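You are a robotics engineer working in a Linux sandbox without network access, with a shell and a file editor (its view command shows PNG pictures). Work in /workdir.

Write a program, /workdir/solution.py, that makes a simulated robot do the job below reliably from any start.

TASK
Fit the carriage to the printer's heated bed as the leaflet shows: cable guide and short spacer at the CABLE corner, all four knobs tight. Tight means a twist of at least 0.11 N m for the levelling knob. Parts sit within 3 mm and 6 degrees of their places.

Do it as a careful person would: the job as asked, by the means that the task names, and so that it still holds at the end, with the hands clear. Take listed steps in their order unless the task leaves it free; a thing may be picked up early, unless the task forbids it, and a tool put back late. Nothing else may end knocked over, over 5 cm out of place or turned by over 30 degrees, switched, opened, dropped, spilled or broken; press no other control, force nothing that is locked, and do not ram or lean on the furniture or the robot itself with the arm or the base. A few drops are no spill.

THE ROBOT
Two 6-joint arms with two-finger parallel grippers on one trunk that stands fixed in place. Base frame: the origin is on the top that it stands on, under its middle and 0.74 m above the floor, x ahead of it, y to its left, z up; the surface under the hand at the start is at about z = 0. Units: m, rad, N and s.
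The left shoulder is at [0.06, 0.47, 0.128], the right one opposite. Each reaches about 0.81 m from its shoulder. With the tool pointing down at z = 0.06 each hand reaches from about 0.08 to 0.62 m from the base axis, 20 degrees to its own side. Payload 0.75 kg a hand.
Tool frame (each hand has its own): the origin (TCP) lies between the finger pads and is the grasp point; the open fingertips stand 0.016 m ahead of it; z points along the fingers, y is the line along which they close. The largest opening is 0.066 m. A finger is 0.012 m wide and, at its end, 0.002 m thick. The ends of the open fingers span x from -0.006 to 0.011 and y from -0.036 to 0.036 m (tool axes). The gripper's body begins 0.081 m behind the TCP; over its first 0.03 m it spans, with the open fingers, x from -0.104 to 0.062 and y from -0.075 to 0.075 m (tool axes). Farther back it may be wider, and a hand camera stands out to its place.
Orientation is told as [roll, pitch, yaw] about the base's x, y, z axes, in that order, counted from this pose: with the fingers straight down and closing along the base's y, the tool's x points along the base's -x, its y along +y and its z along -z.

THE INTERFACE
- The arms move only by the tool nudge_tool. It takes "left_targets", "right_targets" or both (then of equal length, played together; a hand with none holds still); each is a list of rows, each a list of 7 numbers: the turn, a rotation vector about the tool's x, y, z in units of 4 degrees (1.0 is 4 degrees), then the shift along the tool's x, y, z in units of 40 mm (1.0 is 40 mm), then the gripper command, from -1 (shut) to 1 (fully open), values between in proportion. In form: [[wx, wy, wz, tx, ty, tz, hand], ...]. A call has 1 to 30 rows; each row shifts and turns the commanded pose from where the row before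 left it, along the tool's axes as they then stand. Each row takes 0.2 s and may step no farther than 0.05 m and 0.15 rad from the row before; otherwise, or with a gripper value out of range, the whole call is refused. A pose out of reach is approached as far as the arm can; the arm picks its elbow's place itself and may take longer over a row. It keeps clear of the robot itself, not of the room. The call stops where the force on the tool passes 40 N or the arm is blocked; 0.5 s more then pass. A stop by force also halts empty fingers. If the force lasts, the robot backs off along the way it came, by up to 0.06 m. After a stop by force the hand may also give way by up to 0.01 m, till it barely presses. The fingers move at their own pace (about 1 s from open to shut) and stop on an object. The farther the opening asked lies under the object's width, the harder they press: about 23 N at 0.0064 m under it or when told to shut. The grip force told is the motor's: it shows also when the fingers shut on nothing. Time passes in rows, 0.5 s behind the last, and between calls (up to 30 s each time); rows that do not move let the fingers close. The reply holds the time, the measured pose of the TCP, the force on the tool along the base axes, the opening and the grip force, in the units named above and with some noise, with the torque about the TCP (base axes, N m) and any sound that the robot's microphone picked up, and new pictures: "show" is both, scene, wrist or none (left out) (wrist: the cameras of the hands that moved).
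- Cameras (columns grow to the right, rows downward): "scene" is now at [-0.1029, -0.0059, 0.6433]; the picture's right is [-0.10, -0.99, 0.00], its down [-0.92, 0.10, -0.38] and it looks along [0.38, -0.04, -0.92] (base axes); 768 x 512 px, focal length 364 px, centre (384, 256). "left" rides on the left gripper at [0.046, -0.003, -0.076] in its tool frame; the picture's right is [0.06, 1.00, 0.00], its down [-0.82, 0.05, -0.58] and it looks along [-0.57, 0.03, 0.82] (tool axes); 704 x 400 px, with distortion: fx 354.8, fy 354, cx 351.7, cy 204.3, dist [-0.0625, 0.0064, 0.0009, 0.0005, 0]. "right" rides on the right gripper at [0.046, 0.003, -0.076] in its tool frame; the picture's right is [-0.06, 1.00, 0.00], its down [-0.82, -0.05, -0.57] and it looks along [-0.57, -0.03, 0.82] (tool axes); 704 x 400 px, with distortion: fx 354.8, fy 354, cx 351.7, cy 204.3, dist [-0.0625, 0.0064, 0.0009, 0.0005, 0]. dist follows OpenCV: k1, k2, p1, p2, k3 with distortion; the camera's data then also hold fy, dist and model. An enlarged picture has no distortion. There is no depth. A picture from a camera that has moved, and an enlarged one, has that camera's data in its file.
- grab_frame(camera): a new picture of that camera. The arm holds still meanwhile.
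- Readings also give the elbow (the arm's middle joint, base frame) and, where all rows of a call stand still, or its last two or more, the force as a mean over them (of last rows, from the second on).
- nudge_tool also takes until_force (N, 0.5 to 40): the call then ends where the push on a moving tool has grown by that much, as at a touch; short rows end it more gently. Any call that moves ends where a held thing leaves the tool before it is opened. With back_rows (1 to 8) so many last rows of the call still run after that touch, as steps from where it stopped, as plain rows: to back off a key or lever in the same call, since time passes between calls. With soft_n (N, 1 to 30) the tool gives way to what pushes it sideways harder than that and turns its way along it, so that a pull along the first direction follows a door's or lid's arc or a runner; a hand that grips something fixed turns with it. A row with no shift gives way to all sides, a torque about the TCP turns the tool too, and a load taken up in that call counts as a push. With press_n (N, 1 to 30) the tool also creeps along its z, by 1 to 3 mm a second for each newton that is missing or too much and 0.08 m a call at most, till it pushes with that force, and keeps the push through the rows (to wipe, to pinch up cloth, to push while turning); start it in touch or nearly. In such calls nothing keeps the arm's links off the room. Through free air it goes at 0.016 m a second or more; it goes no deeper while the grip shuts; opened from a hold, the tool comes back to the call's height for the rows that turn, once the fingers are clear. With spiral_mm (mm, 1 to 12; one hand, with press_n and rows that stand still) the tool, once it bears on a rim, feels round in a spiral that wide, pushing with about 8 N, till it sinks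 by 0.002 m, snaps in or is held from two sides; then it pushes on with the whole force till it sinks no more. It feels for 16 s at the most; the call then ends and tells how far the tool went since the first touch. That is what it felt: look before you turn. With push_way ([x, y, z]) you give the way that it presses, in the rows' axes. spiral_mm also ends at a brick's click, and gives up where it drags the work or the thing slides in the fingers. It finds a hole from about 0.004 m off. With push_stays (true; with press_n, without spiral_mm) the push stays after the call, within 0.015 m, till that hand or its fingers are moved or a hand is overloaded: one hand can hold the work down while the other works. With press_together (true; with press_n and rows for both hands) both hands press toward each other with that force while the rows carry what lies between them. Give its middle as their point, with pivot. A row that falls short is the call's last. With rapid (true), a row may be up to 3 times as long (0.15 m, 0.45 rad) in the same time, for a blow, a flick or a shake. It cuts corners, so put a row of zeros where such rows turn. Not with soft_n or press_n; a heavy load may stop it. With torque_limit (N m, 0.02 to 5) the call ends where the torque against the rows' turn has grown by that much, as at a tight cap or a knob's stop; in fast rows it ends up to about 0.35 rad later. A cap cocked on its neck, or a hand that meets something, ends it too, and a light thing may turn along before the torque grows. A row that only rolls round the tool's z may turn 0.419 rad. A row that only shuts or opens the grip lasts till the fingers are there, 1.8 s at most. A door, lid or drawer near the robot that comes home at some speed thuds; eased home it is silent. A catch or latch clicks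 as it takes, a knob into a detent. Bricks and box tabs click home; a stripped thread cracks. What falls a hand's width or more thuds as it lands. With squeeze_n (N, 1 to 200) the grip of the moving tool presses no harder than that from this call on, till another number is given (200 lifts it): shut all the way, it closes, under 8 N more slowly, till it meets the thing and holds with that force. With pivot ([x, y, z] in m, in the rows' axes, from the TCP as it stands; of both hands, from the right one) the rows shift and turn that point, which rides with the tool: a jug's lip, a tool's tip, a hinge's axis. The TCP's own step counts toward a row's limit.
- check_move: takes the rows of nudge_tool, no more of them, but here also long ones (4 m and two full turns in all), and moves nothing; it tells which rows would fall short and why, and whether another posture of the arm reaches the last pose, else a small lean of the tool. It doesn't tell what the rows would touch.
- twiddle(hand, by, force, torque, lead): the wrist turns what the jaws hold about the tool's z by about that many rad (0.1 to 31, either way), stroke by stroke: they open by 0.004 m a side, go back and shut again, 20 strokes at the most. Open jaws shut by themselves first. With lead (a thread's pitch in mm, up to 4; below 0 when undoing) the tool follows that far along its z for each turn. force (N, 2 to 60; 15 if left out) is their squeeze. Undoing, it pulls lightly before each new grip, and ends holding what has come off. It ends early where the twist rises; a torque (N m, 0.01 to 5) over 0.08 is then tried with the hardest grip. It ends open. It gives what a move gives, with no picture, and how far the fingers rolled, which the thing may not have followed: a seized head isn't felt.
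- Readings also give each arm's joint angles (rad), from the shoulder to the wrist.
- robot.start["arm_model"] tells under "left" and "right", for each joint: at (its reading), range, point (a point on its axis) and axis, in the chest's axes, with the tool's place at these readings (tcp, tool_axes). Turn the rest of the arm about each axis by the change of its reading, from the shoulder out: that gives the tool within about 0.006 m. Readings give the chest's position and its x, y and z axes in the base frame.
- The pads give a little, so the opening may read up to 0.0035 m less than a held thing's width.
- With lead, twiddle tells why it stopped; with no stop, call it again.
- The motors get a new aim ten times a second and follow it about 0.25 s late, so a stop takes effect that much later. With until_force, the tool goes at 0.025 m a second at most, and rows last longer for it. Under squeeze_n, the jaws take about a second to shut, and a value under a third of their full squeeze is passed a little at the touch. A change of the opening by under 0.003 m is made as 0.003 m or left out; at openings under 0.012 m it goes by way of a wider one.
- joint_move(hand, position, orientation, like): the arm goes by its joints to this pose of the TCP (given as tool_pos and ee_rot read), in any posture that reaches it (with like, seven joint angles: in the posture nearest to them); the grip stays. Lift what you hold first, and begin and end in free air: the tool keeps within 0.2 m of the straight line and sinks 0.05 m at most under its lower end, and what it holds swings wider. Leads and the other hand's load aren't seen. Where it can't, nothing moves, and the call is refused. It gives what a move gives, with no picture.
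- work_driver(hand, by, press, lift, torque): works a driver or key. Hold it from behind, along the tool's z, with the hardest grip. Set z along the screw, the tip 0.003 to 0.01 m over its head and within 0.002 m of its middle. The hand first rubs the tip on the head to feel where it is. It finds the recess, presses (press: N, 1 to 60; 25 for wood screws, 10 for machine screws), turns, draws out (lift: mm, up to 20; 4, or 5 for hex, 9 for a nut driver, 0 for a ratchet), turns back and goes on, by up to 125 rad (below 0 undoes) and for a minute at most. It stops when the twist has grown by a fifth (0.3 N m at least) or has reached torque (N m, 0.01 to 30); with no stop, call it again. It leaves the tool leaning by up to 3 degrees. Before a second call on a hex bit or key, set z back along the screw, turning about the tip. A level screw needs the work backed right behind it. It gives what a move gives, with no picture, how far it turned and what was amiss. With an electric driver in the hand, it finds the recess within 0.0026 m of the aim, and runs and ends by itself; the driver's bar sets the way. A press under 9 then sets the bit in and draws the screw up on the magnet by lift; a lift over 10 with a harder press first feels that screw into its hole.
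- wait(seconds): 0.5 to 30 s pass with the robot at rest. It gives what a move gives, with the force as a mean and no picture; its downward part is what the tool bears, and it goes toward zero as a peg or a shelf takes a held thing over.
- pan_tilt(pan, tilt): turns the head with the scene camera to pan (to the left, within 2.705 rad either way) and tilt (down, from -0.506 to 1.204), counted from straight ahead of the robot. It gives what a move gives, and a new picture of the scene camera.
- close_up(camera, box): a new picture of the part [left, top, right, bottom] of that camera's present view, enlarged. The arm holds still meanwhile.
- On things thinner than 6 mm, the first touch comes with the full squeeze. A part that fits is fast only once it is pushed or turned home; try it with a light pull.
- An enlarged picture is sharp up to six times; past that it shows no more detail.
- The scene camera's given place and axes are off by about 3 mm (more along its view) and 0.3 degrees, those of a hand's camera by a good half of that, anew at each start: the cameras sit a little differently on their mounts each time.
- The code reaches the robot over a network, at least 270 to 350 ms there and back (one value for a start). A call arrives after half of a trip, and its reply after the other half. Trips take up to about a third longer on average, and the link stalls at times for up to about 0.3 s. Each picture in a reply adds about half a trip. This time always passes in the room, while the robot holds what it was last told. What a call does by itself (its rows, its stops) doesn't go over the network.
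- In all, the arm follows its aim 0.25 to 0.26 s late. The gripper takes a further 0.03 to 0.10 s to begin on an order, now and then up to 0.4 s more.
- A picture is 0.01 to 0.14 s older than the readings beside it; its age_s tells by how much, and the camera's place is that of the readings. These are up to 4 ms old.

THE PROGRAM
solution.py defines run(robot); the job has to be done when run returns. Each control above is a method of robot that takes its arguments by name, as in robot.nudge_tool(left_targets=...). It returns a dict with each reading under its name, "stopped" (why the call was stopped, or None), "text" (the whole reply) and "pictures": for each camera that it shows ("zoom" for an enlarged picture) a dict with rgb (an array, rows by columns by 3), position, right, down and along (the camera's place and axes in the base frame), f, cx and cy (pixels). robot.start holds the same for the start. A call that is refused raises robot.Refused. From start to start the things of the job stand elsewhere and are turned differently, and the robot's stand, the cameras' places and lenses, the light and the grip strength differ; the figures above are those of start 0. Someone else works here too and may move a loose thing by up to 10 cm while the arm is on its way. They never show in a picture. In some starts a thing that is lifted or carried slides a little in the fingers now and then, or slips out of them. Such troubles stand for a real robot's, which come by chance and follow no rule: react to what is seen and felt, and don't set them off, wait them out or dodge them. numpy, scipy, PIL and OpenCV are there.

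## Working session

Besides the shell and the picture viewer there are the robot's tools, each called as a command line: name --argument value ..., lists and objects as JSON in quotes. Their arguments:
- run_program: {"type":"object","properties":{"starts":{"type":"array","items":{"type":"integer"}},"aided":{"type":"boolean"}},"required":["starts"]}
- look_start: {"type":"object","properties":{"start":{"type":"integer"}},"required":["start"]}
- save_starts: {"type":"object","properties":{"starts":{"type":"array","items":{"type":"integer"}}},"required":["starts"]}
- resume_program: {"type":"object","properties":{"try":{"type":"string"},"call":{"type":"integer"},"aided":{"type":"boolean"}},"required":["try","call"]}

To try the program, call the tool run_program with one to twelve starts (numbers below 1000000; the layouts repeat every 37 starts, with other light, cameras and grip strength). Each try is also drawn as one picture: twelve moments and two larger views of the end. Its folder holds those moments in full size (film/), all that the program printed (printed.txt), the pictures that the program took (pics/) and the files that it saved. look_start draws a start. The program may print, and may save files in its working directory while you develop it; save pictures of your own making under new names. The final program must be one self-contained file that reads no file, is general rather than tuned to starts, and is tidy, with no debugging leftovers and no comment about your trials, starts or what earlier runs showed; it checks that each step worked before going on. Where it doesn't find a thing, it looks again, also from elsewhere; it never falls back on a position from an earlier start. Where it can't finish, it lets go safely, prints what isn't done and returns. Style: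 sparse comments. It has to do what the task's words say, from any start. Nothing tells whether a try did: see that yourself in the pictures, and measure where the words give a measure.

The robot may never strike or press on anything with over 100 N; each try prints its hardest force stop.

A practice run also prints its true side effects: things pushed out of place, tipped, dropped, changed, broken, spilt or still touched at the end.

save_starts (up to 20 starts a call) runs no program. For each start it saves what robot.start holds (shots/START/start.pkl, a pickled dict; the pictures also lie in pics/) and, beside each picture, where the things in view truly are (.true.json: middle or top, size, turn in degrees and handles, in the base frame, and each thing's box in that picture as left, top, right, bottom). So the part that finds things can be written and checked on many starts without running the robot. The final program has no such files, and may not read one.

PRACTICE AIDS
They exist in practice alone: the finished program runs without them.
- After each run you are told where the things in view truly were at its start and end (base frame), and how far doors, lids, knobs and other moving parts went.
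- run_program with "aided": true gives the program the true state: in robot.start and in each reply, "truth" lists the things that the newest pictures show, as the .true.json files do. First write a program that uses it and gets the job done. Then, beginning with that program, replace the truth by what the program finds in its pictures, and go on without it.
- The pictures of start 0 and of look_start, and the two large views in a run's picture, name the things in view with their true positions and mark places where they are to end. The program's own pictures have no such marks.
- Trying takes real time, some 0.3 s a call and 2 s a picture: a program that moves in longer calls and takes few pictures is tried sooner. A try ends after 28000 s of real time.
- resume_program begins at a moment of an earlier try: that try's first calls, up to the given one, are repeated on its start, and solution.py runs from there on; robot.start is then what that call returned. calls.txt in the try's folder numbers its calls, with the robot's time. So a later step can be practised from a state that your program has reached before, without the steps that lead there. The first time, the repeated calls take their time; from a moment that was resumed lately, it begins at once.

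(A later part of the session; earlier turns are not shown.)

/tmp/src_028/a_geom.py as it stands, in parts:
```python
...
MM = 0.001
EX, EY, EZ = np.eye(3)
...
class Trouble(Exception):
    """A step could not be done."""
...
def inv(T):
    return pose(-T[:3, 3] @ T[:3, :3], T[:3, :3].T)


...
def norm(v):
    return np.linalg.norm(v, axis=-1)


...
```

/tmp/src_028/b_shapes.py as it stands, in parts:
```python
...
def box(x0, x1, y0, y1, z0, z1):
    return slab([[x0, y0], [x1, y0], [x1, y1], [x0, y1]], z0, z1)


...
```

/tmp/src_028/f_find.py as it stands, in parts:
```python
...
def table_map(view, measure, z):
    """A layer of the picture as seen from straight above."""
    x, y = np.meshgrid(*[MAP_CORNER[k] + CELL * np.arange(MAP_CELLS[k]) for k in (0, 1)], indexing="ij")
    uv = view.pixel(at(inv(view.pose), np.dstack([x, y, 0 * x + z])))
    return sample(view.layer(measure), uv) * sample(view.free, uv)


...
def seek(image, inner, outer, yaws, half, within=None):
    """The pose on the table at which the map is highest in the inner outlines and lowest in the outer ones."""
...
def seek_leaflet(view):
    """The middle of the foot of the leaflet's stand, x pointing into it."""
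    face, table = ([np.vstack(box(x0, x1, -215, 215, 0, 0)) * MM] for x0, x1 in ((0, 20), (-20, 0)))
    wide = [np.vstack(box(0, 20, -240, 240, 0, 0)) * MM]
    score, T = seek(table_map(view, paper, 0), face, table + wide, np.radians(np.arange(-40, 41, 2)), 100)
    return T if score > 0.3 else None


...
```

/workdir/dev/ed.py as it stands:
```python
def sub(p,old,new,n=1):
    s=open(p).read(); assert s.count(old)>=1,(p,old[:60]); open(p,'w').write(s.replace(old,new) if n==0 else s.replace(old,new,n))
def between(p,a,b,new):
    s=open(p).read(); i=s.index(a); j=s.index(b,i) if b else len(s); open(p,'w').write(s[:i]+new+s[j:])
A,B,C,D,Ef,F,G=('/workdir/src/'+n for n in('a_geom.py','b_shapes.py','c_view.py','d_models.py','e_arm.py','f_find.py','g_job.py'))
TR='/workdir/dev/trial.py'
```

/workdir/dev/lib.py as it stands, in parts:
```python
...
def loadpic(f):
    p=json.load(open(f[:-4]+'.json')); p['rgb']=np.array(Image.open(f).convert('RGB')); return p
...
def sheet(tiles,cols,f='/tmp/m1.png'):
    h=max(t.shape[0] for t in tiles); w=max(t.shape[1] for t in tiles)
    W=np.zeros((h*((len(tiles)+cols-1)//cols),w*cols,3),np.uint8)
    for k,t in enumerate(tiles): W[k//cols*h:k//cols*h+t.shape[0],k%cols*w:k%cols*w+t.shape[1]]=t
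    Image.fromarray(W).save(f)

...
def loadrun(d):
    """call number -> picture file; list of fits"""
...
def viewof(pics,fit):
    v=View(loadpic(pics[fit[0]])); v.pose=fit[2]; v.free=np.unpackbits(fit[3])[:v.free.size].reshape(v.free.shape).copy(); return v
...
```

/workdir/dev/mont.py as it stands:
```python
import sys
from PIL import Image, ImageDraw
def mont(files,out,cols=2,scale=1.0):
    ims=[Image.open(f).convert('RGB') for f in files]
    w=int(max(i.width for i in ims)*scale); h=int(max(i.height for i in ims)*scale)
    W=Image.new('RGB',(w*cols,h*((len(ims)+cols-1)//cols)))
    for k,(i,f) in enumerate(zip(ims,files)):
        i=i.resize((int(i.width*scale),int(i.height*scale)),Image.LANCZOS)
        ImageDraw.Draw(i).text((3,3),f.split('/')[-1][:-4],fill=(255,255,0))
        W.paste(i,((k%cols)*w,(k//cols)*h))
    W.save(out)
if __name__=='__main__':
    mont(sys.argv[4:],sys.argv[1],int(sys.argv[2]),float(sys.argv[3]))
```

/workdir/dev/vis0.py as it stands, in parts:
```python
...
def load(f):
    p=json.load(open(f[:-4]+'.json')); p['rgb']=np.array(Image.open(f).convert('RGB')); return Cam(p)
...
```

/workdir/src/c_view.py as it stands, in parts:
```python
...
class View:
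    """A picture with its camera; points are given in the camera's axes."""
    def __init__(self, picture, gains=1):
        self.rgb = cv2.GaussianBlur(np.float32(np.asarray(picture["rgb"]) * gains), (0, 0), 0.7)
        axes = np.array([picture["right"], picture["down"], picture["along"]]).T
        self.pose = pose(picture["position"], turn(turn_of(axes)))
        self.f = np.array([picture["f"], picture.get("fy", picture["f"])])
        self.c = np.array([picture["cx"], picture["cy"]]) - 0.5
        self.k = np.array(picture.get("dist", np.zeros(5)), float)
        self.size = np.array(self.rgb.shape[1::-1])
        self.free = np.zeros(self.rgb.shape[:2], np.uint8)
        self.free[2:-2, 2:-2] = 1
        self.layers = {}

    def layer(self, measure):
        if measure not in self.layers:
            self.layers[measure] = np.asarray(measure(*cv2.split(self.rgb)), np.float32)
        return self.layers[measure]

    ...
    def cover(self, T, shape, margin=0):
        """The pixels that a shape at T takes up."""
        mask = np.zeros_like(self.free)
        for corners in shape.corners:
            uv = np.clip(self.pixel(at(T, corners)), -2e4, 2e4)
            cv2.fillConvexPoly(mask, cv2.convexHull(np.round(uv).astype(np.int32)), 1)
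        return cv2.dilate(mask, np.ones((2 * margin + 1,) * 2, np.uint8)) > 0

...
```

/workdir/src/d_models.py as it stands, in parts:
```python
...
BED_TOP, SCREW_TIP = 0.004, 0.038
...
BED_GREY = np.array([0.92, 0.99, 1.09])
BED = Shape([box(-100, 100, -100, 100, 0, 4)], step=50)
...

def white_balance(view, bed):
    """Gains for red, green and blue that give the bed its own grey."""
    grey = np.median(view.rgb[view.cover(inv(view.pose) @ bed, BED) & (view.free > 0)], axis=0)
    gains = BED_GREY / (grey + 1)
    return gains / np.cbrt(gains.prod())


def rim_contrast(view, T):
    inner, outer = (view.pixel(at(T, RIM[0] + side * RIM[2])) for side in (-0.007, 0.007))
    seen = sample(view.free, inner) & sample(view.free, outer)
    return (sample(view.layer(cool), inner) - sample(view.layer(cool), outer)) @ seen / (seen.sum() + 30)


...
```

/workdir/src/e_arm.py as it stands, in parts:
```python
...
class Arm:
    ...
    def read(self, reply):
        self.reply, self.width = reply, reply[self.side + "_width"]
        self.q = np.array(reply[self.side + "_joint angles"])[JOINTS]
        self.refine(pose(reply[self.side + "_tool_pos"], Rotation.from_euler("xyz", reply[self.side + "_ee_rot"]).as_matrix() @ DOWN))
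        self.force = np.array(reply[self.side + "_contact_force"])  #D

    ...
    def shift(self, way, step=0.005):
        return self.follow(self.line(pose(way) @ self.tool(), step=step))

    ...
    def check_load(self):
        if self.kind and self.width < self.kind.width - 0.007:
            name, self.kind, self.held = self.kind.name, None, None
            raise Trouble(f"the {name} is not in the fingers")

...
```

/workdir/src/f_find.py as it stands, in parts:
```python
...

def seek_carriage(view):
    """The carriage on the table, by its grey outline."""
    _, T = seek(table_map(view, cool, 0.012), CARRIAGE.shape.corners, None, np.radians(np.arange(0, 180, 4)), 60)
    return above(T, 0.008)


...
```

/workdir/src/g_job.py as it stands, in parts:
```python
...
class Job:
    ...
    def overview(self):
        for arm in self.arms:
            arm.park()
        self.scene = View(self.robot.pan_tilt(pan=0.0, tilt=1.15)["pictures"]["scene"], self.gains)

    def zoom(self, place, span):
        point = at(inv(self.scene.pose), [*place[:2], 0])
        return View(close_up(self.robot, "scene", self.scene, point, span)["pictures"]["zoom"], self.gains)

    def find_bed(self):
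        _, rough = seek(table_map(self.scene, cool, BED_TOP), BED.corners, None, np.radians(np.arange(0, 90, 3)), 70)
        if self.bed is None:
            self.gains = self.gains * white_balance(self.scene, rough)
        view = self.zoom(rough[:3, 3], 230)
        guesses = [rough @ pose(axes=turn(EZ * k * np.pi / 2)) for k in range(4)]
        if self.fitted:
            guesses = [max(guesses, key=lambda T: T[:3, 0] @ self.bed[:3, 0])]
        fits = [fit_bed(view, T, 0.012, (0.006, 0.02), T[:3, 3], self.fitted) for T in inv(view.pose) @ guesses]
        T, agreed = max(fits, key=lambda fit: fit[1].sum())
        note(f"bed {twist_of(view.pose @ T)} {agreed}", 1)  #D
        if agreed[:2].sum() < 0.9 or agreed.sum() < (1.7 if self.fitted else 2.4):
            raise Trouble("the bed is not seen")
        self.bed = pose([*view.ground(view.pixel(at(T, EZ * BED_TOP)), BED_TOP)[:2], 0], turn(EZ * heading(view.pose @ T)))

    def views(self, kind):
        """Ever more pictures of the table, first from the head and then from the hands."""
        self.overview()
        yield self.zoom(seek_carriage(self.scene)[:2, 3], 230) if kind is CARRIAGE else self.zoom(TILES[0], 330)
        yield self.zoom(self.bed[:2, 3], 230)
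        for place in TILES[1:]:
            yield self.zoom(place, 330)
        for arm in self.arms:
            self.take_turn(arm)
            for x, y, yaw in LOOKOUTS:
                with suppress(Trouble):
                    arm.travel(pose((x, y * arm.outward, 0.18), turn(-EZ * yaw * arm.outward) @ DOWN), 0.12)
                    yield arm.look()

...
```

```bash
cd /workdir && awk '{t=$2; gsub(/\]/,"",t); if (t+0>=590 && t+0<=630) print}' runs/028_start36/log.txt | cut -c1-260 | head -20; echo; awk '{t=$2; gsub(/\]/,"",t); if (t+0>=1495 && t+0<=1535) print}' runs/028_start36/log.txt | cut -c1-260 | head -20; echo; sh dev/lg.sh 028_start29 345 400 | head -20; cat src/e_arm.py | sed -n 76,300p
```

```text
[310 592]    settle 0 miss [1.03 0.93 0.19] spin [ 0.04 -0.42  0.06] dq [-3.95  0.67  0.07  4.27  5.9  -5.57] trim [ 2.01 -5.23  3.05 -0.47 -3.38  1.75] sg [ 1.  1.  1.  1. -1.  1.]
[311 595]    settle 1 miss [0.05 1.18 0.13] spin [ 0.14 -0.19 -0.01] dq [-3.76  1.07 -0.55 -0.34  3.64 -3.75] trim [ 0.24 -4.93  3.08  1.46 -0.73 -0.76] sg [ 1.  1.  1.  1. -1.  1.]
[312 595]    spot carriage 0.91 [ 265.42 -342.43    6.63] tilt 0.4 moved [ 0.2   0.58 -0.27]
[312 595]    pick miss [ 0.31 -0.58 18.36]
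[313 597]    slide 18.4 told 5.8 went [ 0.06  0.34 -4.99] F [1.5 0.  6.8] shakes 0
[314 599]    slide 18.4 told 10.8 went [ -0.16   0.16 -10.6 ] F [1.3 0.9 5.9] shakes 0
[315 600]    slide 18.4 told 16.4 went [ -0.51   0.3  -16.3 ] F [1.3 0.5 5.8] shakes 0
[316 602]    slide 18.4 told 18.5 went [ -0.54   0.05 -18.1 ] F [1.5 2.8 5.9] shakes 0
[317 603]    gripped 0.0175 held [ 2.39  0.   15.74] tilt 0.0
[319 605]    sight held 0.87 moved [ 0.71 -0.14  0.39] [ 0.2   0.05 -0.11] width 0.0175
[320 608]    STOPPED stopped in row 5 (right hand): the held thing left the tool; the commanded pose is now the measured one :: lead [ 378.56  661.29 -925.69   -0.05  264.56  985.47]
[322 612] TROUBLE the right arm is blocked on its way
[327 618] bed [ 0.26 -0.04 -0.   -0.01 -0.01 -1.67] [0.97 0.85 0.99 0.   0.  ]
[328 618] carriage at [ 0.26 -0.34  0.02] 0.92
[330 618] knob at [0.18 0.15 0.02] 1.07
[330 618] knob at [0.36 0.18 0.02] 0.55
[330 618] knob at [0.19 0.24 0.02] 1.07
[330 618] knob at [0.24 0.29 0.02] 1.07
[330 618] knob at [0.36 0.19 0.02] 1.07
[330 618]   rest inf of 9 None

[735 1495]    settle 1 miss [ 0.47 -0.6   2.13] spin [-0.21 -0.2  -0.17] dq [-0.28  6.31  2.25 -0.14 -3.46  2.78] trim [ 0.57 -4.37  1.99 -1.99 -0.78 -3.79] sg [ 1.  1.  1.  1. -1.  1.]
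[736 1498]    settle 2 miss [-0.63 -0.54  1.63] spin [-0.29 -0.21 -0.12] dq [-2.42  8.44 -2.16 -1.25 -0.03  0.44] trim [ 0.44 -1.53  3.   -2.05 -2.34 -2.54] sg [ 1.  1.  1.  1. -1.  1.]
[737 1498]    spot knob 0.83 [237.01 293.45   9.9 ] tilt 0.2 moved [-0.01  0.53 -1.74]
[737 1498]    pick miss [ 0.27  1.23 19.48]
[738 1500]    slide 19.5 told 5.8 went [ 0.34 -1.06 -6.65] F [ 1.5 -0.9  6.5] shakes 0
[739 1502]    slide 19.5 told 12.5 went [  0.18  -1.03 -12.7 ] F [ 0.5 -0.1  6.7] shakes 0
[740 1504]    slide 19.5 told 18.5 went [ -0.28  -0.21 -20.25] F [-0.1  0.1  6.1] shakes 0
[741 1506]    gripped 0.0387 held [ 2.72  0.   15.05] tilt 0.1
[743 1508]    sight held 0.82 moved [0.23 0.06 0.71] [ 0.2  0.2 -0. ] width 0.0387
[743 1508]   rest 0.79 of 9 [-0.07  0.    0.  ]
[744 1511]    STOPPED stopped in row 5 (left hand): the held thing left the tool; the commanded pose is now the measured one :: lead [ 326.2   689.03 -970.11    2.52  279.27 -434.3 ]
[746 1515] TROUBLE the left arm is blocked on its way
[751 1521] bed [ 0.26 -0.04 -0.   -0.01 -0.01 -1.67] [0.92 0.87 0.98 0.   0.81]
[753 1521] knob at [0.24 0.29 0.02] 1.07
[753 1521]   rest 0.89 of 9 [-0.07  0.    0.  ]
[754 1531] TROUBLE the knob is not in the fingers

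[179 346] sight bed 1 1 [0.91 0.92 0.97 0. 0. ] moved [-0.49 0.09 -0.82] [ 0.09 0.14 -0.03]
[180 346] placed long spacer 0.79 off [-0.35 -0.2 -0.25] [ 0.31 0.04 -0.01]
[184 358] spot long spacer 1.03 [275.54 216.31 9.96] tilt 1.0 moved [-10.04 -23.21 2.96]
[184 358] long spacer by left cost 3.01 lean 0.00 direct False
[189 367] spot long spacer 0.88 [299.68 199.81 8.23] tilt 0.0 moved [ 23.85 -16.39 -0.97]
[189 367] TROUBLE the long spacer does not keep still
[194 375] bed [ 0.29 -0.03 0. 0. -0.01 -1.62] [0.97 0.94 0.99 0. 0. ]
[195 375] carriage at [ 0.27 -0.35 0.02] 1.00
[197 375] long spacer at [0.25 0.15 0.02] 1.00
[197 375] long spacer at [0.3 0.2 0.02] 1.00
[197 375] knob at [0.22 0.21 0.02] 1.07
[197 375] knob at [0.33 0.15 0.02] 1.07
[197 375] knob at [0.12 0.15 0.02] 1.05
[197 375] knob at [0.17 0.28 0.02] 1.06
[200 388] spot long spacer 1.03 [249.88 151.31 8.6 ] tilt 0.2 moved [-1.96 -0.37 1.6 ]
[200 388] long spacer by left cost 3.11 lean 0.00 direct False
[204 396] spot long spacer 0.88 [250.18 150.72 8.52] tilt 0.0 moved [ 0.31 -0.56 -0.02]
[204 396] pick miss [-0.2 -0.62 19.94]
[205 398] slide 19.9 told 5.8 went [-0.33 0.9 -5.22] F [ 1.7 -1.6 5.9] shakes 0
[206 400] slide 19.9 told 11.0 went [ -0.07 0.2 -11.34] F [ 1.4 -1.9 5.3] shakes 0
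        return self.chain((self.q if q is None else q) + self.bias)[0]

    def distance(self, T):
        return norm(T[:2, 3] - self.shoulder[:2])

    def solve(self, T, q=None):
        """The joint readings at which the tool truly stands at T, or None."""
        if q is None:
            swivel = np.arctan2(*(T[:3, 3] - self.shoulder)[1::-1])
            roll = wrap(heading(T @ pose(axes=DOWN)) - swivel)
            q = np.array([swivel * np.sign(self.axes[0, 2]), 0.3, 1.6, 0, 1.25, roll * np.sign(self.axes[5, 2])])
        for _ in range(15):
            now, J = self.chain(q + self.bias)
            error = np.r_[T[:3, 3] - now[:3, 3], cv2.Rodrigues(T[:3, :3] @ now[:3, :3].T)[0][:, 0]]
            if abs(error).max() < 2e-5:
                return q
            step = np.linalg.solve(J.T @ J + 1e-7 * np.eye(6), J.T @ error)
            q = np.clip(q + step / max(1, abs(step).max() / 0.5), *self.limits.T)
        return None

    def gap(self, q):
        """How near the hand or the forearm comes to anything, truly or as the robot believes."""
        points = np.vstack([HAND, fingers(self.opening)[::7]])
        if self.held is not None:
            points = np.vstack([points, at(self.held, self.kind.shape.hull[::5])])
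        true, believed = at(self.tool(q), points), self.chain(q)[0]
        wrist = at(believed, WRIST)
        forearm = np.linspace(wrist, [*self.shoulder[:2], wrist[2]], 16)
        return min(self.room.leaflet_gap(true), self.room.post_gap(np.vstack([true[:len(HAND)], at(believed, HAND)])),
                   self.room.pole_gap(forearm) - 0.015)

    def read(self, reply):
        self.reply, self.width = reply, reply[self.side + "_width"]
        self.q = np.array(reply[self.side + "_joint angles"])[JOINTS]
        self.refine(pose(reply[self.side + "_tool_pos"], Rotation.from_euler("xyz", reply[self.side + "_ee_rot"]).as_matrix() @ DOWN))
        self.force = np.array(reply[self.side + "_contact_force"])  #D

    def refine(self, told):
        T, J = self.chain(self.q)
        finer = np.r_[told[:3, 3] - T[:3, 3], turn_of(told[:3, :3] @ T[:3, :3].T)]
        self.q = self.q + np.linalg.solve(J.T @ J + 1e-4 * np.eye(6), J.T @ finer)

    def sync(self):
        """Makes the aim known again, after a call that the robot ended by itself."""
        aim = self.q + SAG
        T = self.chain(aim)[0]
        with suppress(self.robot.Refused):
            self.read(self.robot.joint_move(hand=self.side, position=T[:3, 3].tolist(), like=np.insert(aim, 2, 0).tolist(),
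                                            orientation=Rotation.from_matrix(T[:3, :3] @ DOWN).as_euler("xyz").tolist()))
            self.aim = aim

    def steps(self, start, goal):
        """The fewest turns and shifts of the tool, each fit for a row, that lead from one aim to another."""
        if np.allclose(goal[:5], start[:5], atol=1e-9, rtol=0):
            count = int(abs(goal - start)[5] / 0.4) + 1
            return [np.r_[np.zeros(5), (goal - start)[5] * self.clockwise / count]] * count
        for count in range(int(abs(goal - start).max() / 0.2) + 1, 200):
            poses = [self.chain(q)[0] for q in np.linspace(start, goal, count + 1)]
            steps = np.array([twist_of(inv(a) @ b) for a, b in zip(poses, poses[1:])])
            if norm(steps[:, :3]).max() < 0.045 and norm(steps[:, 3:]).max() < 0.14:
                break
        return steps

    def play(self, path, **options):
        """Moves the aim through these joint angles; False if the robot stopped on the way."""
        grip = min(2 * self.opening / FULL_OPENING - 1, 1)
        rows = [np.r_[step[3:] / np.radians(4), step[:3] / 0.04, grip].tolist()
                for start, goal in zip([self.aim, *path], path) for step in self.steps(start, goal)]
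        self.parked = False
        for first in range(0, len(rows), 30):
            self.read(self.robot.nudge_tool(**{self.side + "_targets": rows[first:first + 30]}, **options))
            lag = abs(path[-1] - self.q)[:5].max() * (first + 30 >= len(rows))
            if self.reply["stopped"] or "out of reach" in self.reply["text"] or lag > (0.09 if self.q[2] > 0.6 else 0.15):
                note(f"   STOPPED {self.reply['stopped']} :: lead {(path[-1] - self.q) * 1e3}", 1)  #D
                self.aim = self.q
                if "torque_limit" not in options:
                    self.sync()
                return False
        self.aim = path[-1] if path else self.aim
        note_reply(self)  #D
        return True

    def follow(self, path):
        return self.play([b + SAG + DRAG * np.clip((b - a) / 0.002, -1, 1) for a, b in zip(path, path[1:])])

    def grip(self, opening, **options):
        if opening != self.opening:
            self.opening = opening
            self.play([self.aim], **options)

    def line(self, T, start=None, step=0.015):
        """Joint angles along a straight way to T, as far as the arm reaches."""
        q = self.q if start is None else start
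        origin = self.tool(q)
        way = twist_of(inv(origin) @ T)
        path = [q]
        for share in np.linspace(0, 1, int(np.ceil(max(norm(way[:3]) / step, norm(way[3:]) / 0.1) - 0.01)) + 1)[1:]:
            q = self.solve(nudged(origin, way * share), q)
            if q is None:
                break
            path.append(q)
        return path

    def raised(self, q, height):
        T = self.tool(q)
        return self.line(above(T, max(height - T[2, 3], 0)), q, 0.015)

    def sweep(self, stops):
        """An eased way through these joint angles, and how near it comes to anything."""
        path = []
        for a, b in zip(stops, stops[1:]):
            length = max(norm(self.tool(a)[:3, 3] - self.tool(b)[:3, 3]) / 0.03, abs(b - a).max() / 0.11)
            s = np.linspace(0, 1, int(length) + 2)[1:]
            path += [a + (b - a) * share for share in s - 0.4 * np.sin(2 * np.pi * s) / (2 * np.pi)]
        path = [self.raised(q, min(self.tool(stops[0])[2, 3], self.tool(stops[-1])[2, 3]))[-1] for q in path]
        return path, min(self.gap(q) for q in path)

    def travel(self, T, height=CARRY):
        """Goes up, across and down to this pose."""
        goal = self.solve(T)
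        if goal is None:
            raise Trouble(f"the {self.side} arm does not reach there")
        up, down = self.raised(self.q, height), self.raised(goal, height)[::-1]
        path, gap = self.sweep([up[-1], down[0]])
        if gap < min(0.025, self.gap(up[-1]), self.gap(down[0])) - 0.003:
            hub = self.solve(pose((0.22, 0.2 * self.outward, max(height, 0.11)), DOWN))
            detour = self.sweep([up[-1], np.r_[hub[:5], up[-1][5]], np.r_[hub[:5], down[0][5]], down[0]])
            note(f"   detour {gap:.3f} -> {detour[1]:.3f}", 1)  #D
            path = detour[0] if detour[1] > gap else path
        if min(map(self.gap, path + down)) < min(0, self.gap(up[-1])) - 0.004:
            raise Trouble(f"the {self.side} arm has no clear way")
        if not self.follow(up + path + down[1:]):
            self.shift(EZ * 0.04)
            raise Trouble(f"the {self.side} arm is blocked on its way")

    def shift(self, way, step=0.005):
        return self.follow(self.line(pose(way) @ self.tool(), step=step))

    def park(self):
        if not self.parked:
            self.travel(pose((0.27, 0.48 * self.outward, 0.2), DOWN), 0.12)
            self.parked = True

    def check_load(self):
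        if self.kind and self.width < self.kind.width - 0.007:
            name, self.kind, self.held = self.kind.name, None, None
            raise Trouble(f"the {name} is not in the fingers")

    def settle(self, T, point, tolerance, twist=0.03, tries=6):
        """Brings a point of the tool to its place over the table, always easing in from one side against the friction."""
        goal = self.solve(T, self.q)
        if goal is None:
            raise Trouble(f"the {self.side} arm does not reach there")
        sinking = np.linalg.solve(self.chain(goal + self.bias)[1], np.r_[-EZ, 0, 0, 0])
        away = np.array([0.02, 0.07, 0.03, 0.04, 0.03, 0.03])
        away[[2, 4]] *= np.where(sinking[[2, 4]] < 0, -1, 1)
        for attempt in range(tries):
            aim = goal + SAG + DRAG * np.sign(away) + self.trim
            moved = self.play([aim - away * share for share in (0.6, 1, 1, 0.6, 0.35, 0.2, 0.1, 0.03, 0, 0)])
            miss = at(self.tool(), point) - at(T, point)
            if not moved or miss[2] > (0.006 if attempt > 1 else 0.012):
                self.trim = np.zeros(6)
                self.shift(EZ * 0.03)
                raise Trouble(f"something is under the {self.side} hand")
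            self.check_load()
            spin = turn_of(self.tool()[:3, :3] @ T[:3, :3].T)
            note(f"   settle {attempt} miss {miss * 1e3} spin {np.degrees(spin)} dq {(goal - self.q) * 1e3} trim {self.trim * 1e3} sg {np.sign(away)}", 2)  #D
            self.trim = np.clip(self.trim + (goal - self.q) * (0.8 if attempt == 0 and norm(miss) > 0.003 else 0.45), -0.03, 0.03)
            if norm(miss[:2]) < tolerance and abs(miss[2]) < 0.002 and abs(spin[2]) < twist:
                break

    def slide(self, way, push, shakes=()):
        """Shifts the settled tool step by step; returns by how much it fell short.

        Where it trails by push, the wrist circles by each of the shakes (rad) in turn to free what has caught."""
        origin, lead, length = self.tool(), self.aim - self.q, norm(way)
        path, told, went, left = [self.q], 0, 0, list(shakes)
        while length - went > 0.001:
            if told - went < push:
                told += min(length - went, push + 0.0018 - (told - went))
                path = self.line(pose(unit(way) * told) @ origin, path[-1], 0.003)
                stops = path[1:]
            elif left and length - went > 0.002:
                stops = path[-1] + left.pop(0) * CIRCLE
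            else:
                break
            moved = self.play([q + lead for q in [*stops, path[-1]]])
            went = (self.tool()[:3, 3] - origin[:3, 3]) @ unit(way)
            note(f"   slide {length * 1e3:.1f} told {told * 1e3:.1f} went {(self.tool()[:3, 3] - origin[:3, 3]) * 1e3} F {self.force} shakes {len(shakes) - len(left)}", 2)  #D
            if not moved:
                break
        return length - went

    def reaches(self, T):
        q = self.solve(T)
        return q is not None and self.gap(q) > 0.008

    def nearest(self, T):
        """The pose, drawn toward the shoulder as far as the arm's length asks."""
        inward = unit((self.shoulder - T[:3, 3]) * [1, 1, 0])
        poses = (pose(inward * way) @ T for way in np.arange(0, 0.05, 0.006))
        return next((near for near in poses if self.solve(near) is not None), T)

    def stroke(self, q):
        """A clockwise roll of the wrist, three quarters of a turn if there is room, as its first and last angle."""
        rolls = np.linspace(-2.8, 2.8, 57) * self.clockwise
        runs = [list(run) for free, run in groupby(rolls, lambda roll: self.gap(np.r_[q[:5], roll]) > 0.008) if free]
        widest = max(runs, key=len, default=[0])
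        spare = max(len(widest) - 48, 0)
        return widest[spare // 2:][0], widest[spare // 2:][:48][-1]

    def roll(self, to, step=0.39, rests=0, **options):
        rolls = np.linspace(self.aim[5], to, int(abs(to - self.aim[5]) / step) + 2)
        return self.play([np.r_[self.aim[:5], roll] for roll in [*rolls[1:], *[to] * rests]], **options)

    def twist(self):
        """The torque that the tool meets against a clockwise roll."""
        return -np.dot(self.reply[self.side + "_moment"], self.chain(self.q)[0][:3, 2])

    def look(self, point=None, span=400):
        """A picture from the hand: whole, or so many pixels wide about a point in the tool's axes."""
        if point is None:
            reply = self.robot.grab_frame(camera=self.side)
        else:
            reply = close_up(self.robot, self.side, self.lens, at(inv(self.mount), point), span)
```

```bash
cd /workdir && cat > /tmp/e3.py <<'E'
exec(open('/workdir/dev/ed.py').read())
sub(Ef,'''            self.shift(EZ * 0.04)
            raise Trouble(f"the {self.side} arm is blocked on its way")''','''            self.shift(EZ * 0.04)
            self.check_load()
            raise Trouble(f"the {self.side} arm is blocked on its way")''')
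E
python3 /tmp/e3.py
```

```text
(no output)
```

save_starts --starts '[200,201,202,203,204,205,206,207,208,209,210,211,212,213,214,215,216,217,218,219]'

```text
shots/200: start.pkl, pics/000_scene.true.json, pics/000_right.true.json, pics/000_left.true.json
shots/201: start.pkl, pics/000_scene.true.json, pics/000_right.true.json, pics/000_left.true.json
shots/202: start.pkl, pics/000_scene.true.json, pics/000_right.true.json, pics/000_left.true.json
shots/203: start.pkl, pics/000_scene.true.json, pics/000_right.true.json, pics/000_left.true.json
shots/204: start.pkl, pics/000_scene.true.json, pics/000_right.true.json, pics/000_left.true.json
shots/205: start.pkl, pics/000_scene.true.json, pics/000_right.true.json, pics/000_left.true.json
shots/206: start.pkl, pics/000_scene.true.json, pics/000_right.true.json, pics/000_left.true.json
shots/207: start.pkl, pics/000_scene.true.json, pics/000_right.true.json, pics/000_left.true.json
shots/208: start.pkl, pics/000_scene.true.json, pics/000_right.true.json, pics/000_left.true.json
shots/209: start.pkl, pics/000_scene.true.json, pics/000_right.true.json, pics/000_left.true.json
shots/210: start.pkl, pics/000_scene.true.json, pics/000_right.true.json, pics/000_left.true.json
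shots/211: start.pkl, pics/000_scene.true.json, pics/000_right.true.json, pics/000_left.true.json
shots/212: start.pkl, pics/000_scene.true.json, pics/000_right.true.json, pics/000_left.true.json
shots/213: start.pkl, pics/000_scene.true.json, pics/000_right.true.json, pics/000_left.true.json
shots/214: start.pkl, pics/000_scene.true.json, pics/000_right.true.json, pics/000_left.true.json
shots/215: start.pkl, pics/000_scene.true.json, pics/000_right.true.json, pics/000_left.true.json
shots/216: start.pkl, pics/000_scene.true.json, pics/000_right.true.json, pics/000_left.true.json
shots/217: start.pkl, pics/000_scene.true.json, pics/000_right.true.json, pics/000_left.true.json
shots/218: start.pkl, pics/000_scene.true.json, pics/000_right.true.json, pics/000_left.true.json
shots/219: start.pkl, pics/000_scene.true.json, pics/000_right.true.json, pics/000_left.true.json
```

save_starts --starts '[220,221,222,223,224,225,226,227,228,229,230,231,232,233,234,235,236,237,238,239]'

```text
shots/220: start.pkl, pics/000_scene.true.json, pics/000_right.true.json, pics/000_left.true.json
shots/221: start.pkl, pics/000_scene.true.json, pics/000_right.true.json, pics/000_left.true.json
shots/222: start.pkl, pics/000_scene.true.json, pics/000_right.true.json, pics/000_left.true.json
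shots/223: start.pkl, pics/000_scene.true.json, pics/000_right.true.json, pics/000_left.true.json
shots/224: start.pkl, pics/000_scene.true.json, pics/000_right.true.json, pics/000_left.true.json
shots/225: start.pkl, pics/000_scene.true.json, pics/000_right.true.json, pics/000_left.true.json
shots/226: start.pkl, pics/000_scene.true.json, pics/000_right.true.json, pics/000_left.true.json
shots/227: start.pkl, pics/000_scene.true.json, pics/000_right.true.json, pics/000_left.true.json
shots/228: start.pkl, pics/000_scene.true.json, pics/000_right.true.json, pics/000_left.true.json
shots/229: start.pkl, pics/000_scene.true.json, pics/000_right.true.json, pics/000_left.true.json
shots/230: start.pkl, pics/000_scene.true.json, pics/000_right.true.json, pics/000_left.true.json
shots/231: start.pkl, pics/000_scene.true.json, pics/000_right.true.json, pics/000_left.true.json
shots/232: start.pkl, pics/000_scene.true.json, pics/000_right.true.json, pics/000_left.true.json
shots/233: start.pkl, pics/000_scene.true.json, pics/000_right.true.json, pics/000_left.true.json
shots/234: start.pkl, pics/000_scene.true.json, pics/000_right.true.json, pics/000_left.true.json
shots/235: start.pkl, pics/000_scene.true.json, pics/000_right.true.json, pics/000_left.true.json
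shots/236: start.pkl, pics/000_scene.true.json, pics/000_right.true.json, pics/000_left.true.json
shots/237: start.pkl, pics/000_scene.true.json, pics/000_right.true.json, pics/000_left.true.json
shots/238: start.pkl, pics/000_scene.true.json, pics/000_right.true.json, pics/000_left.true.json
shots/239: start.pkl, pics/000_scene.true.json, pics/000_right.true.json, pics/000_left.true.json
```

save_starts --starts '[240,241,242,243,244,245,246,247,248,249,250,251,252,253,254,255,256,257,258,259]'

```text
shots/240: start.pkl, pics/000_scene.true.json, pics/000_right.true.json, pics/000_left.true.json
shots/241: start.pkl, pics/000_scene.true.json, pics/000_right.true.json, pics/000_left.true.json
shots/242: start.pkl, pics/000_scene.true.json, pics/000_right.true.json, pics/000_left.true.json
shots/243: start.pkl, pics/000_scene.true.json, pics/000_right.true.json, pics/000_left.true.json
shots/244: start.pkl, pics/000_scene.true.json, pics/000_right.true.json, pics/000_left.true.json
shots/245: start.pkl, pics/000_scene.true.json, pics/000_right.true.json, pics/000_left.true.json
shots/246: start.pkl, pics/000_scene.true.json, pics/000_right.true.json, pics/000_left.true.json
shots/247: start.pkl, pics/000_scene.true.json, pics/000_right.true.json, pics/000_left.true.json
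shots/248: start.pkl, pics/000_scene.true.json, pics/000_right.true.json, pics/000_left.true.json
shots/249: start.pkl, pics/000_scene.true.json, pics/000_right.true.json, pics/000_left.true.json
shots/250: start.pkl, pics/000_scene.true.json, pics/000_right.true.json, pics/000_left.true.json
shots/251: start.pkl, pics/000_scene.true.json, pics/000_right.true.json, pics/000_left.true.json
shots/252: start.pkl, pics/000_scene.true.json, pics/000_right.true.json, pics/000_left.true.json
shots/253: start.pkl, pics/000_scene.true.json, pics/000_right.true.json, pics/000_left.true.json
shots/254: start.pkl, pics/000_scene.true.json, pics/000_right.true.json, pics/000_left.true.json
shots/255: start.pkl, pics/000_scene.true.json, pics/000_right.true.json, pics/000_left.true.json
shots/256: start.pkl, pics/000_scene.true.json, pics/000_right.true.json, pics/000_left.true.json
shots/257: start.pkl, pics/000_scene.true.json, pics/000_right.true.json, pics/000_left.true.json
shots/258: start.pkl, pics/000_scene.true.json, pics/000_right.true.json, pics/000_left.true.json
shots/259: start.pkl, pics/000_scene.true.json, pics/000_right.true.json, pics/000_left.true.json
```

```bash
cd /workdir && cat > /tmp/c5.py <<'E'
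exec(open('/workdir/dev/lib.py').read())
def stats(f):
    im=np.array(Image.open(f).convert('RGB')).astype(np.float32); g=im.mean(2)
    wood=(g>np.percentile(g,55))&(im[...,0]>im[...,2]*1.12)&(im[...,1]>im[...,0]*0.6)
    if wood.sum()<2000: wood=g>np.percentile(g,55)
    m=np.median(im[wood],0)
    hp=g-cv2.GaussianBlur(g,(0,0),1.0)
    noise=1.48*np.median(abs(hp[g<70])) if (g<70).sum()>500 else 0
    b=cv2.GaussianBlur(g,(0,0),0.6); b2=cv2.GaussianBlur(g,(0,0),2.5)
    gr=lambda a:np.hypot(cv2.Sobel(a,5,1,0),cv2.Sobel(a,5,0,1))
    sharp=np.percentile(gr(b),99.5)/np.percentile(gr(b2),99.5)
    return np.log(m[0]/m[2]),np.log(m[1]/np.sqrt(m[0]*m[2])),m.mean(),noise,sharp,(im.max(2)>=254).mean()
S={}
for d in [f'/workdir/shots/{k}' for k in range(200,260)]+sorted(glob.glob('/workdir/runs/02[458]_*'))+sorted(glob.glob('/workdir/runs/019_*')):
    S[os.path.basename(d)]=np.array([stats(f'{d}/pics/000_{c}.png') for c in('scene','left','right')])
names=list(S); X=np.array([S[n] for n in names]); new=np.array(['start' not in n for n in names])
for c,cn in enumerate(('scene','left','right')):
    for k,kn in enumerate(('cast','green','bright','noise','sharp','clip')):
        x=X[:,c,k]; o=np.argsort(np.where(new,x,np.median(x))); 
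        print(cn,kn,f"tried {x[~new].min():.2f} {np.median(x):.2f} {x[~new].max():.2f} | low",[(names[i],round(x[i],2)) for i in o[:2]],"high",[(names[i],round(x[i],2)) for i in o[-3:]])
E
python3 /tmp/c5.py | sed 's/np.float32//g; s/np.float64//g'
```

```text
scene cast tried 0.32 0.39 0.54 | low [('225', (0.18)), ('247', (0.29))] high [('257', (0.45)), ('242', (0.46)), ('227', (0.49))]
scene green tried 0.01 0.06 0.09 | low [('253', (0.01)), ('251', (0.02))] high [('200', (0.08)), ('214', (0.09)), ('210', (0.09))]
scene bright tried 132.00 157.33 205.33 | low [('241', (99.0)), ('210', (120.67))] high [('221', (187.33)), ('247', (198.67)), ('242', (209.33))]
scene noise tried 0.94 1.59 2.77 | low [('242', (0.85)), ('203', (0.92))] high [('225', (2.52)), ('258', (2.61)), ('228', (2.64))]
scene sharp tried 2.60 2.92 3.35 | low [('233', (2.52)), ('242', (2.59))] high [('241', (3.34)), ('246', (3.37)), ('249', (3.38))]
scene clip tried 0.00 0.00 0.08 | low [('226', (0.0)), ('215', (0.0))] high [('221', (0.02)), ('247', (0.04)), ('242', (0.25))]
left cast tried 0.25 0.36 0.60 | low [('253', (0.22)), ('238', (0.22))] high [('226', (0.48)), ('254', (0.48)), ('210', (0.52))]
left green tried 0.03 0.06 0.08 | low [('251', (0.03)), ('234', (0.03))] high [('241', (0.08)), ('239', (0.08)), ('256', (0.08))]
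left bright tried 130.33 175.50 219.33 | low [('220', (133.67)), ('241', (144.67))] high [('256', (212.0)), ('245', (217.67)), ('253', (234.0))]
left noise tried 0.62 1.17 2.10 | low [('233', (0.59)), ('209', (0.59))] high [('250', (1.83)), ('251', (1.83)), ('248', (1.93))]
left sharp tried 1.93 2.35 2.70 | low [('236', (1.91)), ('224', (1.95))] high [('258', (2.7)), ('256', (2.73)), ('201', (2.81))]
left clip tried 0.00 0.00 0.27 | low [('206', (0.0)), ('204', (0.0))] high [('210', (0.06)), ('245', (0.25)), ('253', (0.28))]
right cast tried 0.28 0.40 0.53 | low [('217', (0.27)), ('209', (0.27))] high [('239', (0.49)), ('206', (0.49)), ('227', (0.61))]
right green tried 0.00 0.06 0.14 | low [('234', (-0.01)), ('238', (0.0))] high [('204', (0.09)), ('228', (0.09)), ('214', (0.09))]
right bright tried 100.67 144.50 234.00 | low [('222', (79.33)), ('210', (113.33))] high [('204', (180.33)), ('217', (189.67)), ('221', (193.33))]
right noise tried 0.53 1.07 2.31 | low [('259', (0.53)), ('207', (0.56))] high [('211', (2.08)), ('214', (2.11)), ('249', (2.25))]
right sharp tried 2.01 2.50 2.82 | low [('224', (2.04)), ('251', (2.07))] high [('214', (2.84)), ('232', (2.92)), ('239', (2.95))]
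right clip tried 0.00 0.00 0.36 | low [('201', (0.0)), ('222', (0.0))] high [('247', (0.07)), ('255', (0.08)), ('221', (0.1))]
```

```bash
cd /workdir && python3 dev/mont.py /tmp/m1.png 3 0.7 shots/225/pics/000_scene.png shots/241/pics/000_scene.png shots/242/pics/000_scene.png shots/253/pics/000_left.png shots/222/pics/000_right.png shots/227/pics/000_right.png
```

```text
(no output)
```

View /tmp/m1.png

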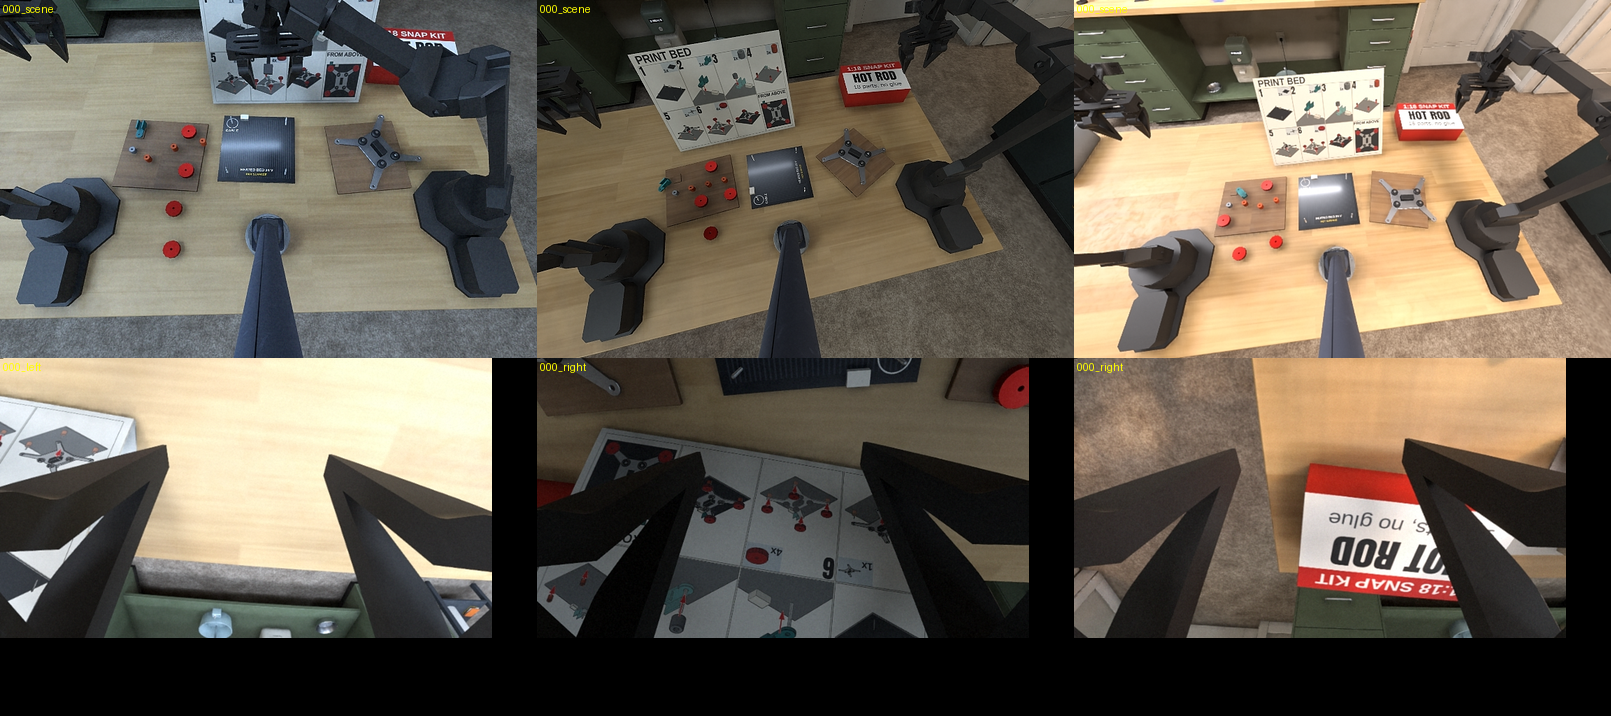

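```bash
cd /workdir && python3 -c "
import json;d=json.load(open('shots/225/pics/000_scene.true.json'));print(str(d)[:900])" && cat > /tmp/c6.py <<'E'
exec(open('/workdir/dev/lib.py').read())
br=[]
for run in sorted(os.listdir('/workdir/runs')):
    if run[:3] not in('019','024','025','028'): continue
    pics,fits=loadrun(run); o={}
    for f in fits:
        if f[1]=='cal':
            s='L' if 'left' in pics[f[0]] else 'R'
            if s not in o:
                v=viewof(pics,f); m=v.cover(f[4],BED)&(v.free>0); o[s]=(np.median(v.rgb[m].mean(1)),np.percentile(v.rgb[(v.free>0)].mean(1),80))
    sc=View(loadpic(sorted(glob.glob(f'/workdir/runs/{run}/pics/*_scene.png'))[1]))
    _, rough = seek(table_map(sc, cool, BED_TOP), BED.corners, None, np.radians(np.arange(0, 90, 3)), 70)
    br.append([*o['L'],*o['R'],np.median(sc.rgb[sc.cover(inv(sc.pose)@rough,BED)].mean(1)),np.percentile(sc.rgb.mean(2),80)])
br=np.array(br); print(np.percentile(br,[0,10,50,90,100],axis=0)); print([np.corrcoef(br[:,k],br[:,k+1])[0,1].round(2) for k in(0,2,4)])
E
python3 /tmp/c6.py
```

```text
{'time_s': 0.0, 'things': [{'name': 'heated bed', 'centre': [0.243, 0.022, 0.019], 'size': [0.2, 0.2, 0.038], 'yaw': -93.0, 'tilt': 0, 'foot_top_z': [0.0, 0.038], 'box': [311, 164, 422, 263]}, {'name': 'cable guide', 'centre': [0.299, 0.342, 0.018], 'size': [0.018, 0.049, 0.019], 'yaw': -95.0, 'tilt': 0, 'foot_top_z': [0.008, 0.027], 'box': [194, 171, 210, 197]}, {'name': 'short spacer', 'centre': [0.236, 0.353, 0.015], 'size': [0.016, 0.015, 0.014], 'yaw': -95.0, 'tilt': 0, 'foot_top_z': [0.008, 0.022], 'box': [184, 210, 196, 220]}, {'name': 'long spacer', 'centre': [0.21, 0.309, 0.017], 'size': [0.016, 0.015, 0.018], 'yaw': 105.0, 'tilt': 0, 'foot_top_z': [0.008, 0.026], 'box': [205, 221, 218, 233]},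 {'name': 'long spacer', 'centre': [0.241, 0.243, 0.017], 'size': [0.016, 0.015, 0.018], 'yaw': -50.0, 'tilt': 0, 'foot_top_z': [0.008, 0.026], 'box': [244, 205, 255, 217]}, {'name': 'long 
[[ 43.483 127.827  54.906 126.534  52.797 138.888]
 [ 47.921 137.517  58.771 136.158  73.441 146.217]
 [ 56.887 170.34   73.719 164.88   91.434 162.621]
 [ 67.05  184.267  89.72  194.646 117.506 185.134]
 [ 76.721 220.937 124.79  239.069 142.619 201.851]]
[np.float64(0.77), np.float64(0.91), np.float64(0.64)]
```

```bash
cd /workdir && cat > /tmp/e4.py <<'E'
exec(open('/workdir/dev/ed.py').read())
between(D,'def white_balance','def rim_contrast','''def white_balance(view, bed):
    """Gains for red, green and blue that give the bed its own grey and brighten a dim picture."""
    grey = np.median(view.rgb[view.cover(inv(view.pose) @ bed, BED) & (view.free > 0)], axis=0)
    gains = BED_GREY / (grey + 1)
    return gains / np.cbrt(gains.prod()) * max(1, 145 / np.percentile(view.rgb[view.free > 0].mean(1), 80))


''')
sub(F,'''def seek_carriage(view):''','''def seek_bed(view):
    """The bed, by its grey square, but for quarter turns."""
    return seek(table_map(view, cool, BED_TOP), BED.corners, None, np.radians(np.arange(0, 90, 3)), 70)[1]


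def seek_carriage(view):''')
between(G,'        _, rough = seek(table_map(self.scene, cool','        view = self.zoom(rough','''        rough = seek_bed(self.scene)
''')
sub(G,'''        self.overview()
        self.room.leaflet =''','''        self.overview()
        if self.bed is None:
            self.gains = self.gains * white_balance(self.scene, seek_bed(self.scene))
            self.overview()
        self.room.leaflet =''')
E
python3 /tmp/e4.py; cat > /tmp/c7.py <<'E'
exec(open('/workdir/dev/lib.py').read())
for k in list(range(200,260)):
    p=loadpic(f'/workdir/shots/{k}/pics/000_scene.png'); tr={t['name']:t for t in json.load(open(f'/workdir/shots/{k}/pics/000_scene.true.json'))['things']}
    v=View(p); rough=seek_bed(v); e0=norm(rough[:2,3]-tr['heated bed']['centre'][:2])
    g=white_balance(v,rough); v2=View(p,g); e1=norm(seek_bed(v2)[:2,3]-tr['heated bed']['centre'][:2])
    cn=[n for n in tr if 'carriage' in n][0]
    c=[norm(seek_carriage(w)[:2,3]-tr[cn]['centre'][:2]) for w in(v,v2)]
    L=[seek_leaflet(w) for w in(v,v2)]
    d='none' if L[0] is None and L[1] is None else 'one%d'%(L[0] is None) if L[0] is None or L[1] is None else round(norm((L[0]-L[1])[:2,3])*1e3)
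    if max(e0,e1,*c)>0.01 or not isinstance(d,int) or d>8 or k in(225,241,242): print(k,g,np.round([e0,e1,*c],3),d)
E
python3 /tmp/c7.py
```

```text
204 [0.993 0.997 1.01 ] [0.008 0.008 0.01  0.01 ] 0
210 [1.241 1.143 1.108] [0.007 0.007 0.006 0.006] 612
225 [1.113 0.999 0.899] [0.006 0.006 0.008 0.008] 4
230 [1.001 0.987 1.013] [0.009 0.009 0.012 0.012] 0
235 [0.994 0.991 1.015] [0.009 0.009 0.013 0.013] 0
241 [1.411 1.424 1.454] [0.005 0.005 0.005 0.005] 0
242 [0.923 1.006 1.077] [0.003 0.003 0.002 0.002] 5
```

```bash
cd /workdir && cat > /tmp/c8.py <<'E'
exec(open('/workdir/dev/lib.py').read())
def sl(view):
    face, table = ([np.vstack(box(x0, x1, -215, 215, 0, 0)) * MM] for x0, x1 in ((0, 20), (-20, 0)))
    wide = [np.vstack(box(0, 20, -240, 240, 0, 0)) * MM]
    return seek(table_map(view, paper, 0), face, table + wide, np.radians(np.arange(-40, 41, 2)), 100)
tiles=[];sc=[]
for k in range(200,260):
    p=loadpic(f'/workdir/shots/{k}/pics/000_scene.png')
    v=View(p); g=white_balance(v,seek_bed(v)); v2=View(p,g)
    r=[sl(w) for w in (v,v2)]; sc.append((round(r[1][0],2),round(r[0][0],2),k))
    if k==210:
        print([(s,T[:3,3]) for s,T in r])
        for w in v,v2: tiles+=[np.clip(w.rgb,0,255).astype(np.uint8),np.dstack([w.layer(paper)*255]*3).astype(np.uint8)]
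print(sorted(sc)[:12],sorted(sc)[30]); sheet(tiles,2)
E
python3 /tmp/c8.py; sed -n 1,48p src/e_arm.py
```

```text
[(0.8897905349731445, array([0.395, 0.083, 0.   ])), (0.5899946093559265, array([ 0.517, -0.518,  0.   ]))]
[(0.56, 0.56, 228), (0.59, 0.89, 210), (0.65, 0.65, 212), (0.65, 0.65, 226), (0.66, 0.67, 240), (0.67, 0.66, 217), (0.77, 0.72, 225), (0.78, 0.78, 238), (0.79, 0.78, 236), (0.8, 0.79, 258), (0.81, 0.81, 224), (0.82, 0.82, 201)] (0.87, 0.87, 249)

# ---------------------------------------------------------------- the arms

JOINTS = [0, 1, 3, 4, 5, 6]
FULL_OPENING = 0.066
CARRY = 0.09  # height of the TCP on the way
ROLL_LIMIT = 2.9
SLACK = np.radians([1.5, 1, 1.2, 4, 2.5, 4])  # how far the joints' readings may be off
SAG = np.array([0, -18, -12, 0, 8, 0]) * MM  # how far the aim must lead each joint against the arm's weight
DRAG = np.array([2, 20, 8, 4, 6, 3]) * MM  # and against its friction
WRIST = -0.2 * EZ
CIRCLE = np.array([[0, 0, 0, np.cos(a), np.sin(a), 0] for a in np.arange(13) * np.pi / 6])
HAND = np.array([[x, y, z] for z in (-70, -115) for x, y in [(-35, -75), (0, -76), (35, -75), (38, -38), (62, -12), (62, 12),
                 (38, 38), (35, 75), (0, 76), (-35, 75), (-38, 38), (-38, -38)]]
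                + [[x, y, -85] for x in (-70, -104) for y in (-30, 0, 30)]) * MM


def fingers(opening):
    """Points on the last part of the fingers, in the tool's axes."""
    return np.array([[x, side * (opening / 2 / MM + y), z] for side in (1, -1) for x in (-3, 3, 9)
                     for y, z in [(0, 16), (2, 16), (4.5, 11), (7, 6), (10, -1), (13, -9), (22, -25)]]) * MM


class Room:
    """What the arms must keep off: the head's leaning pole, their own feet and the leaflet's stand."""

    def __init__(self):
        self.feet, self.leaflet = [], None

    def pole_gap(self, points):
        return np.hypot(points[:, 0] + 0.25 * points[:, 2] - 0.025, points[:, 1]).min() - 0.04

    def post_gap(self, points):
        return min(self.pole_gap(points), *(norm(points[:, :2] - foot).min() - 0.095 for foot in self.feet))

    def leaflet_gap(self, points):
        if self.leaflet is None:
            return np.inf
        x, y, z = at(inv(self.leaflet), points).T
        return np.maximum(0.34 * z - 0.94 * x, abs(y) - 0.23).min()


class Arm:
    """One arm. Joint readings plus a bias give the true pose; the aim is what the motors were last told."""

    def __init__(self, robot, side, room):
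        self.robot, self.side, self.room = robot, side, room
        model, chest = robot.start["arm_model"][side], np.array(robot.start["chest position"])
```

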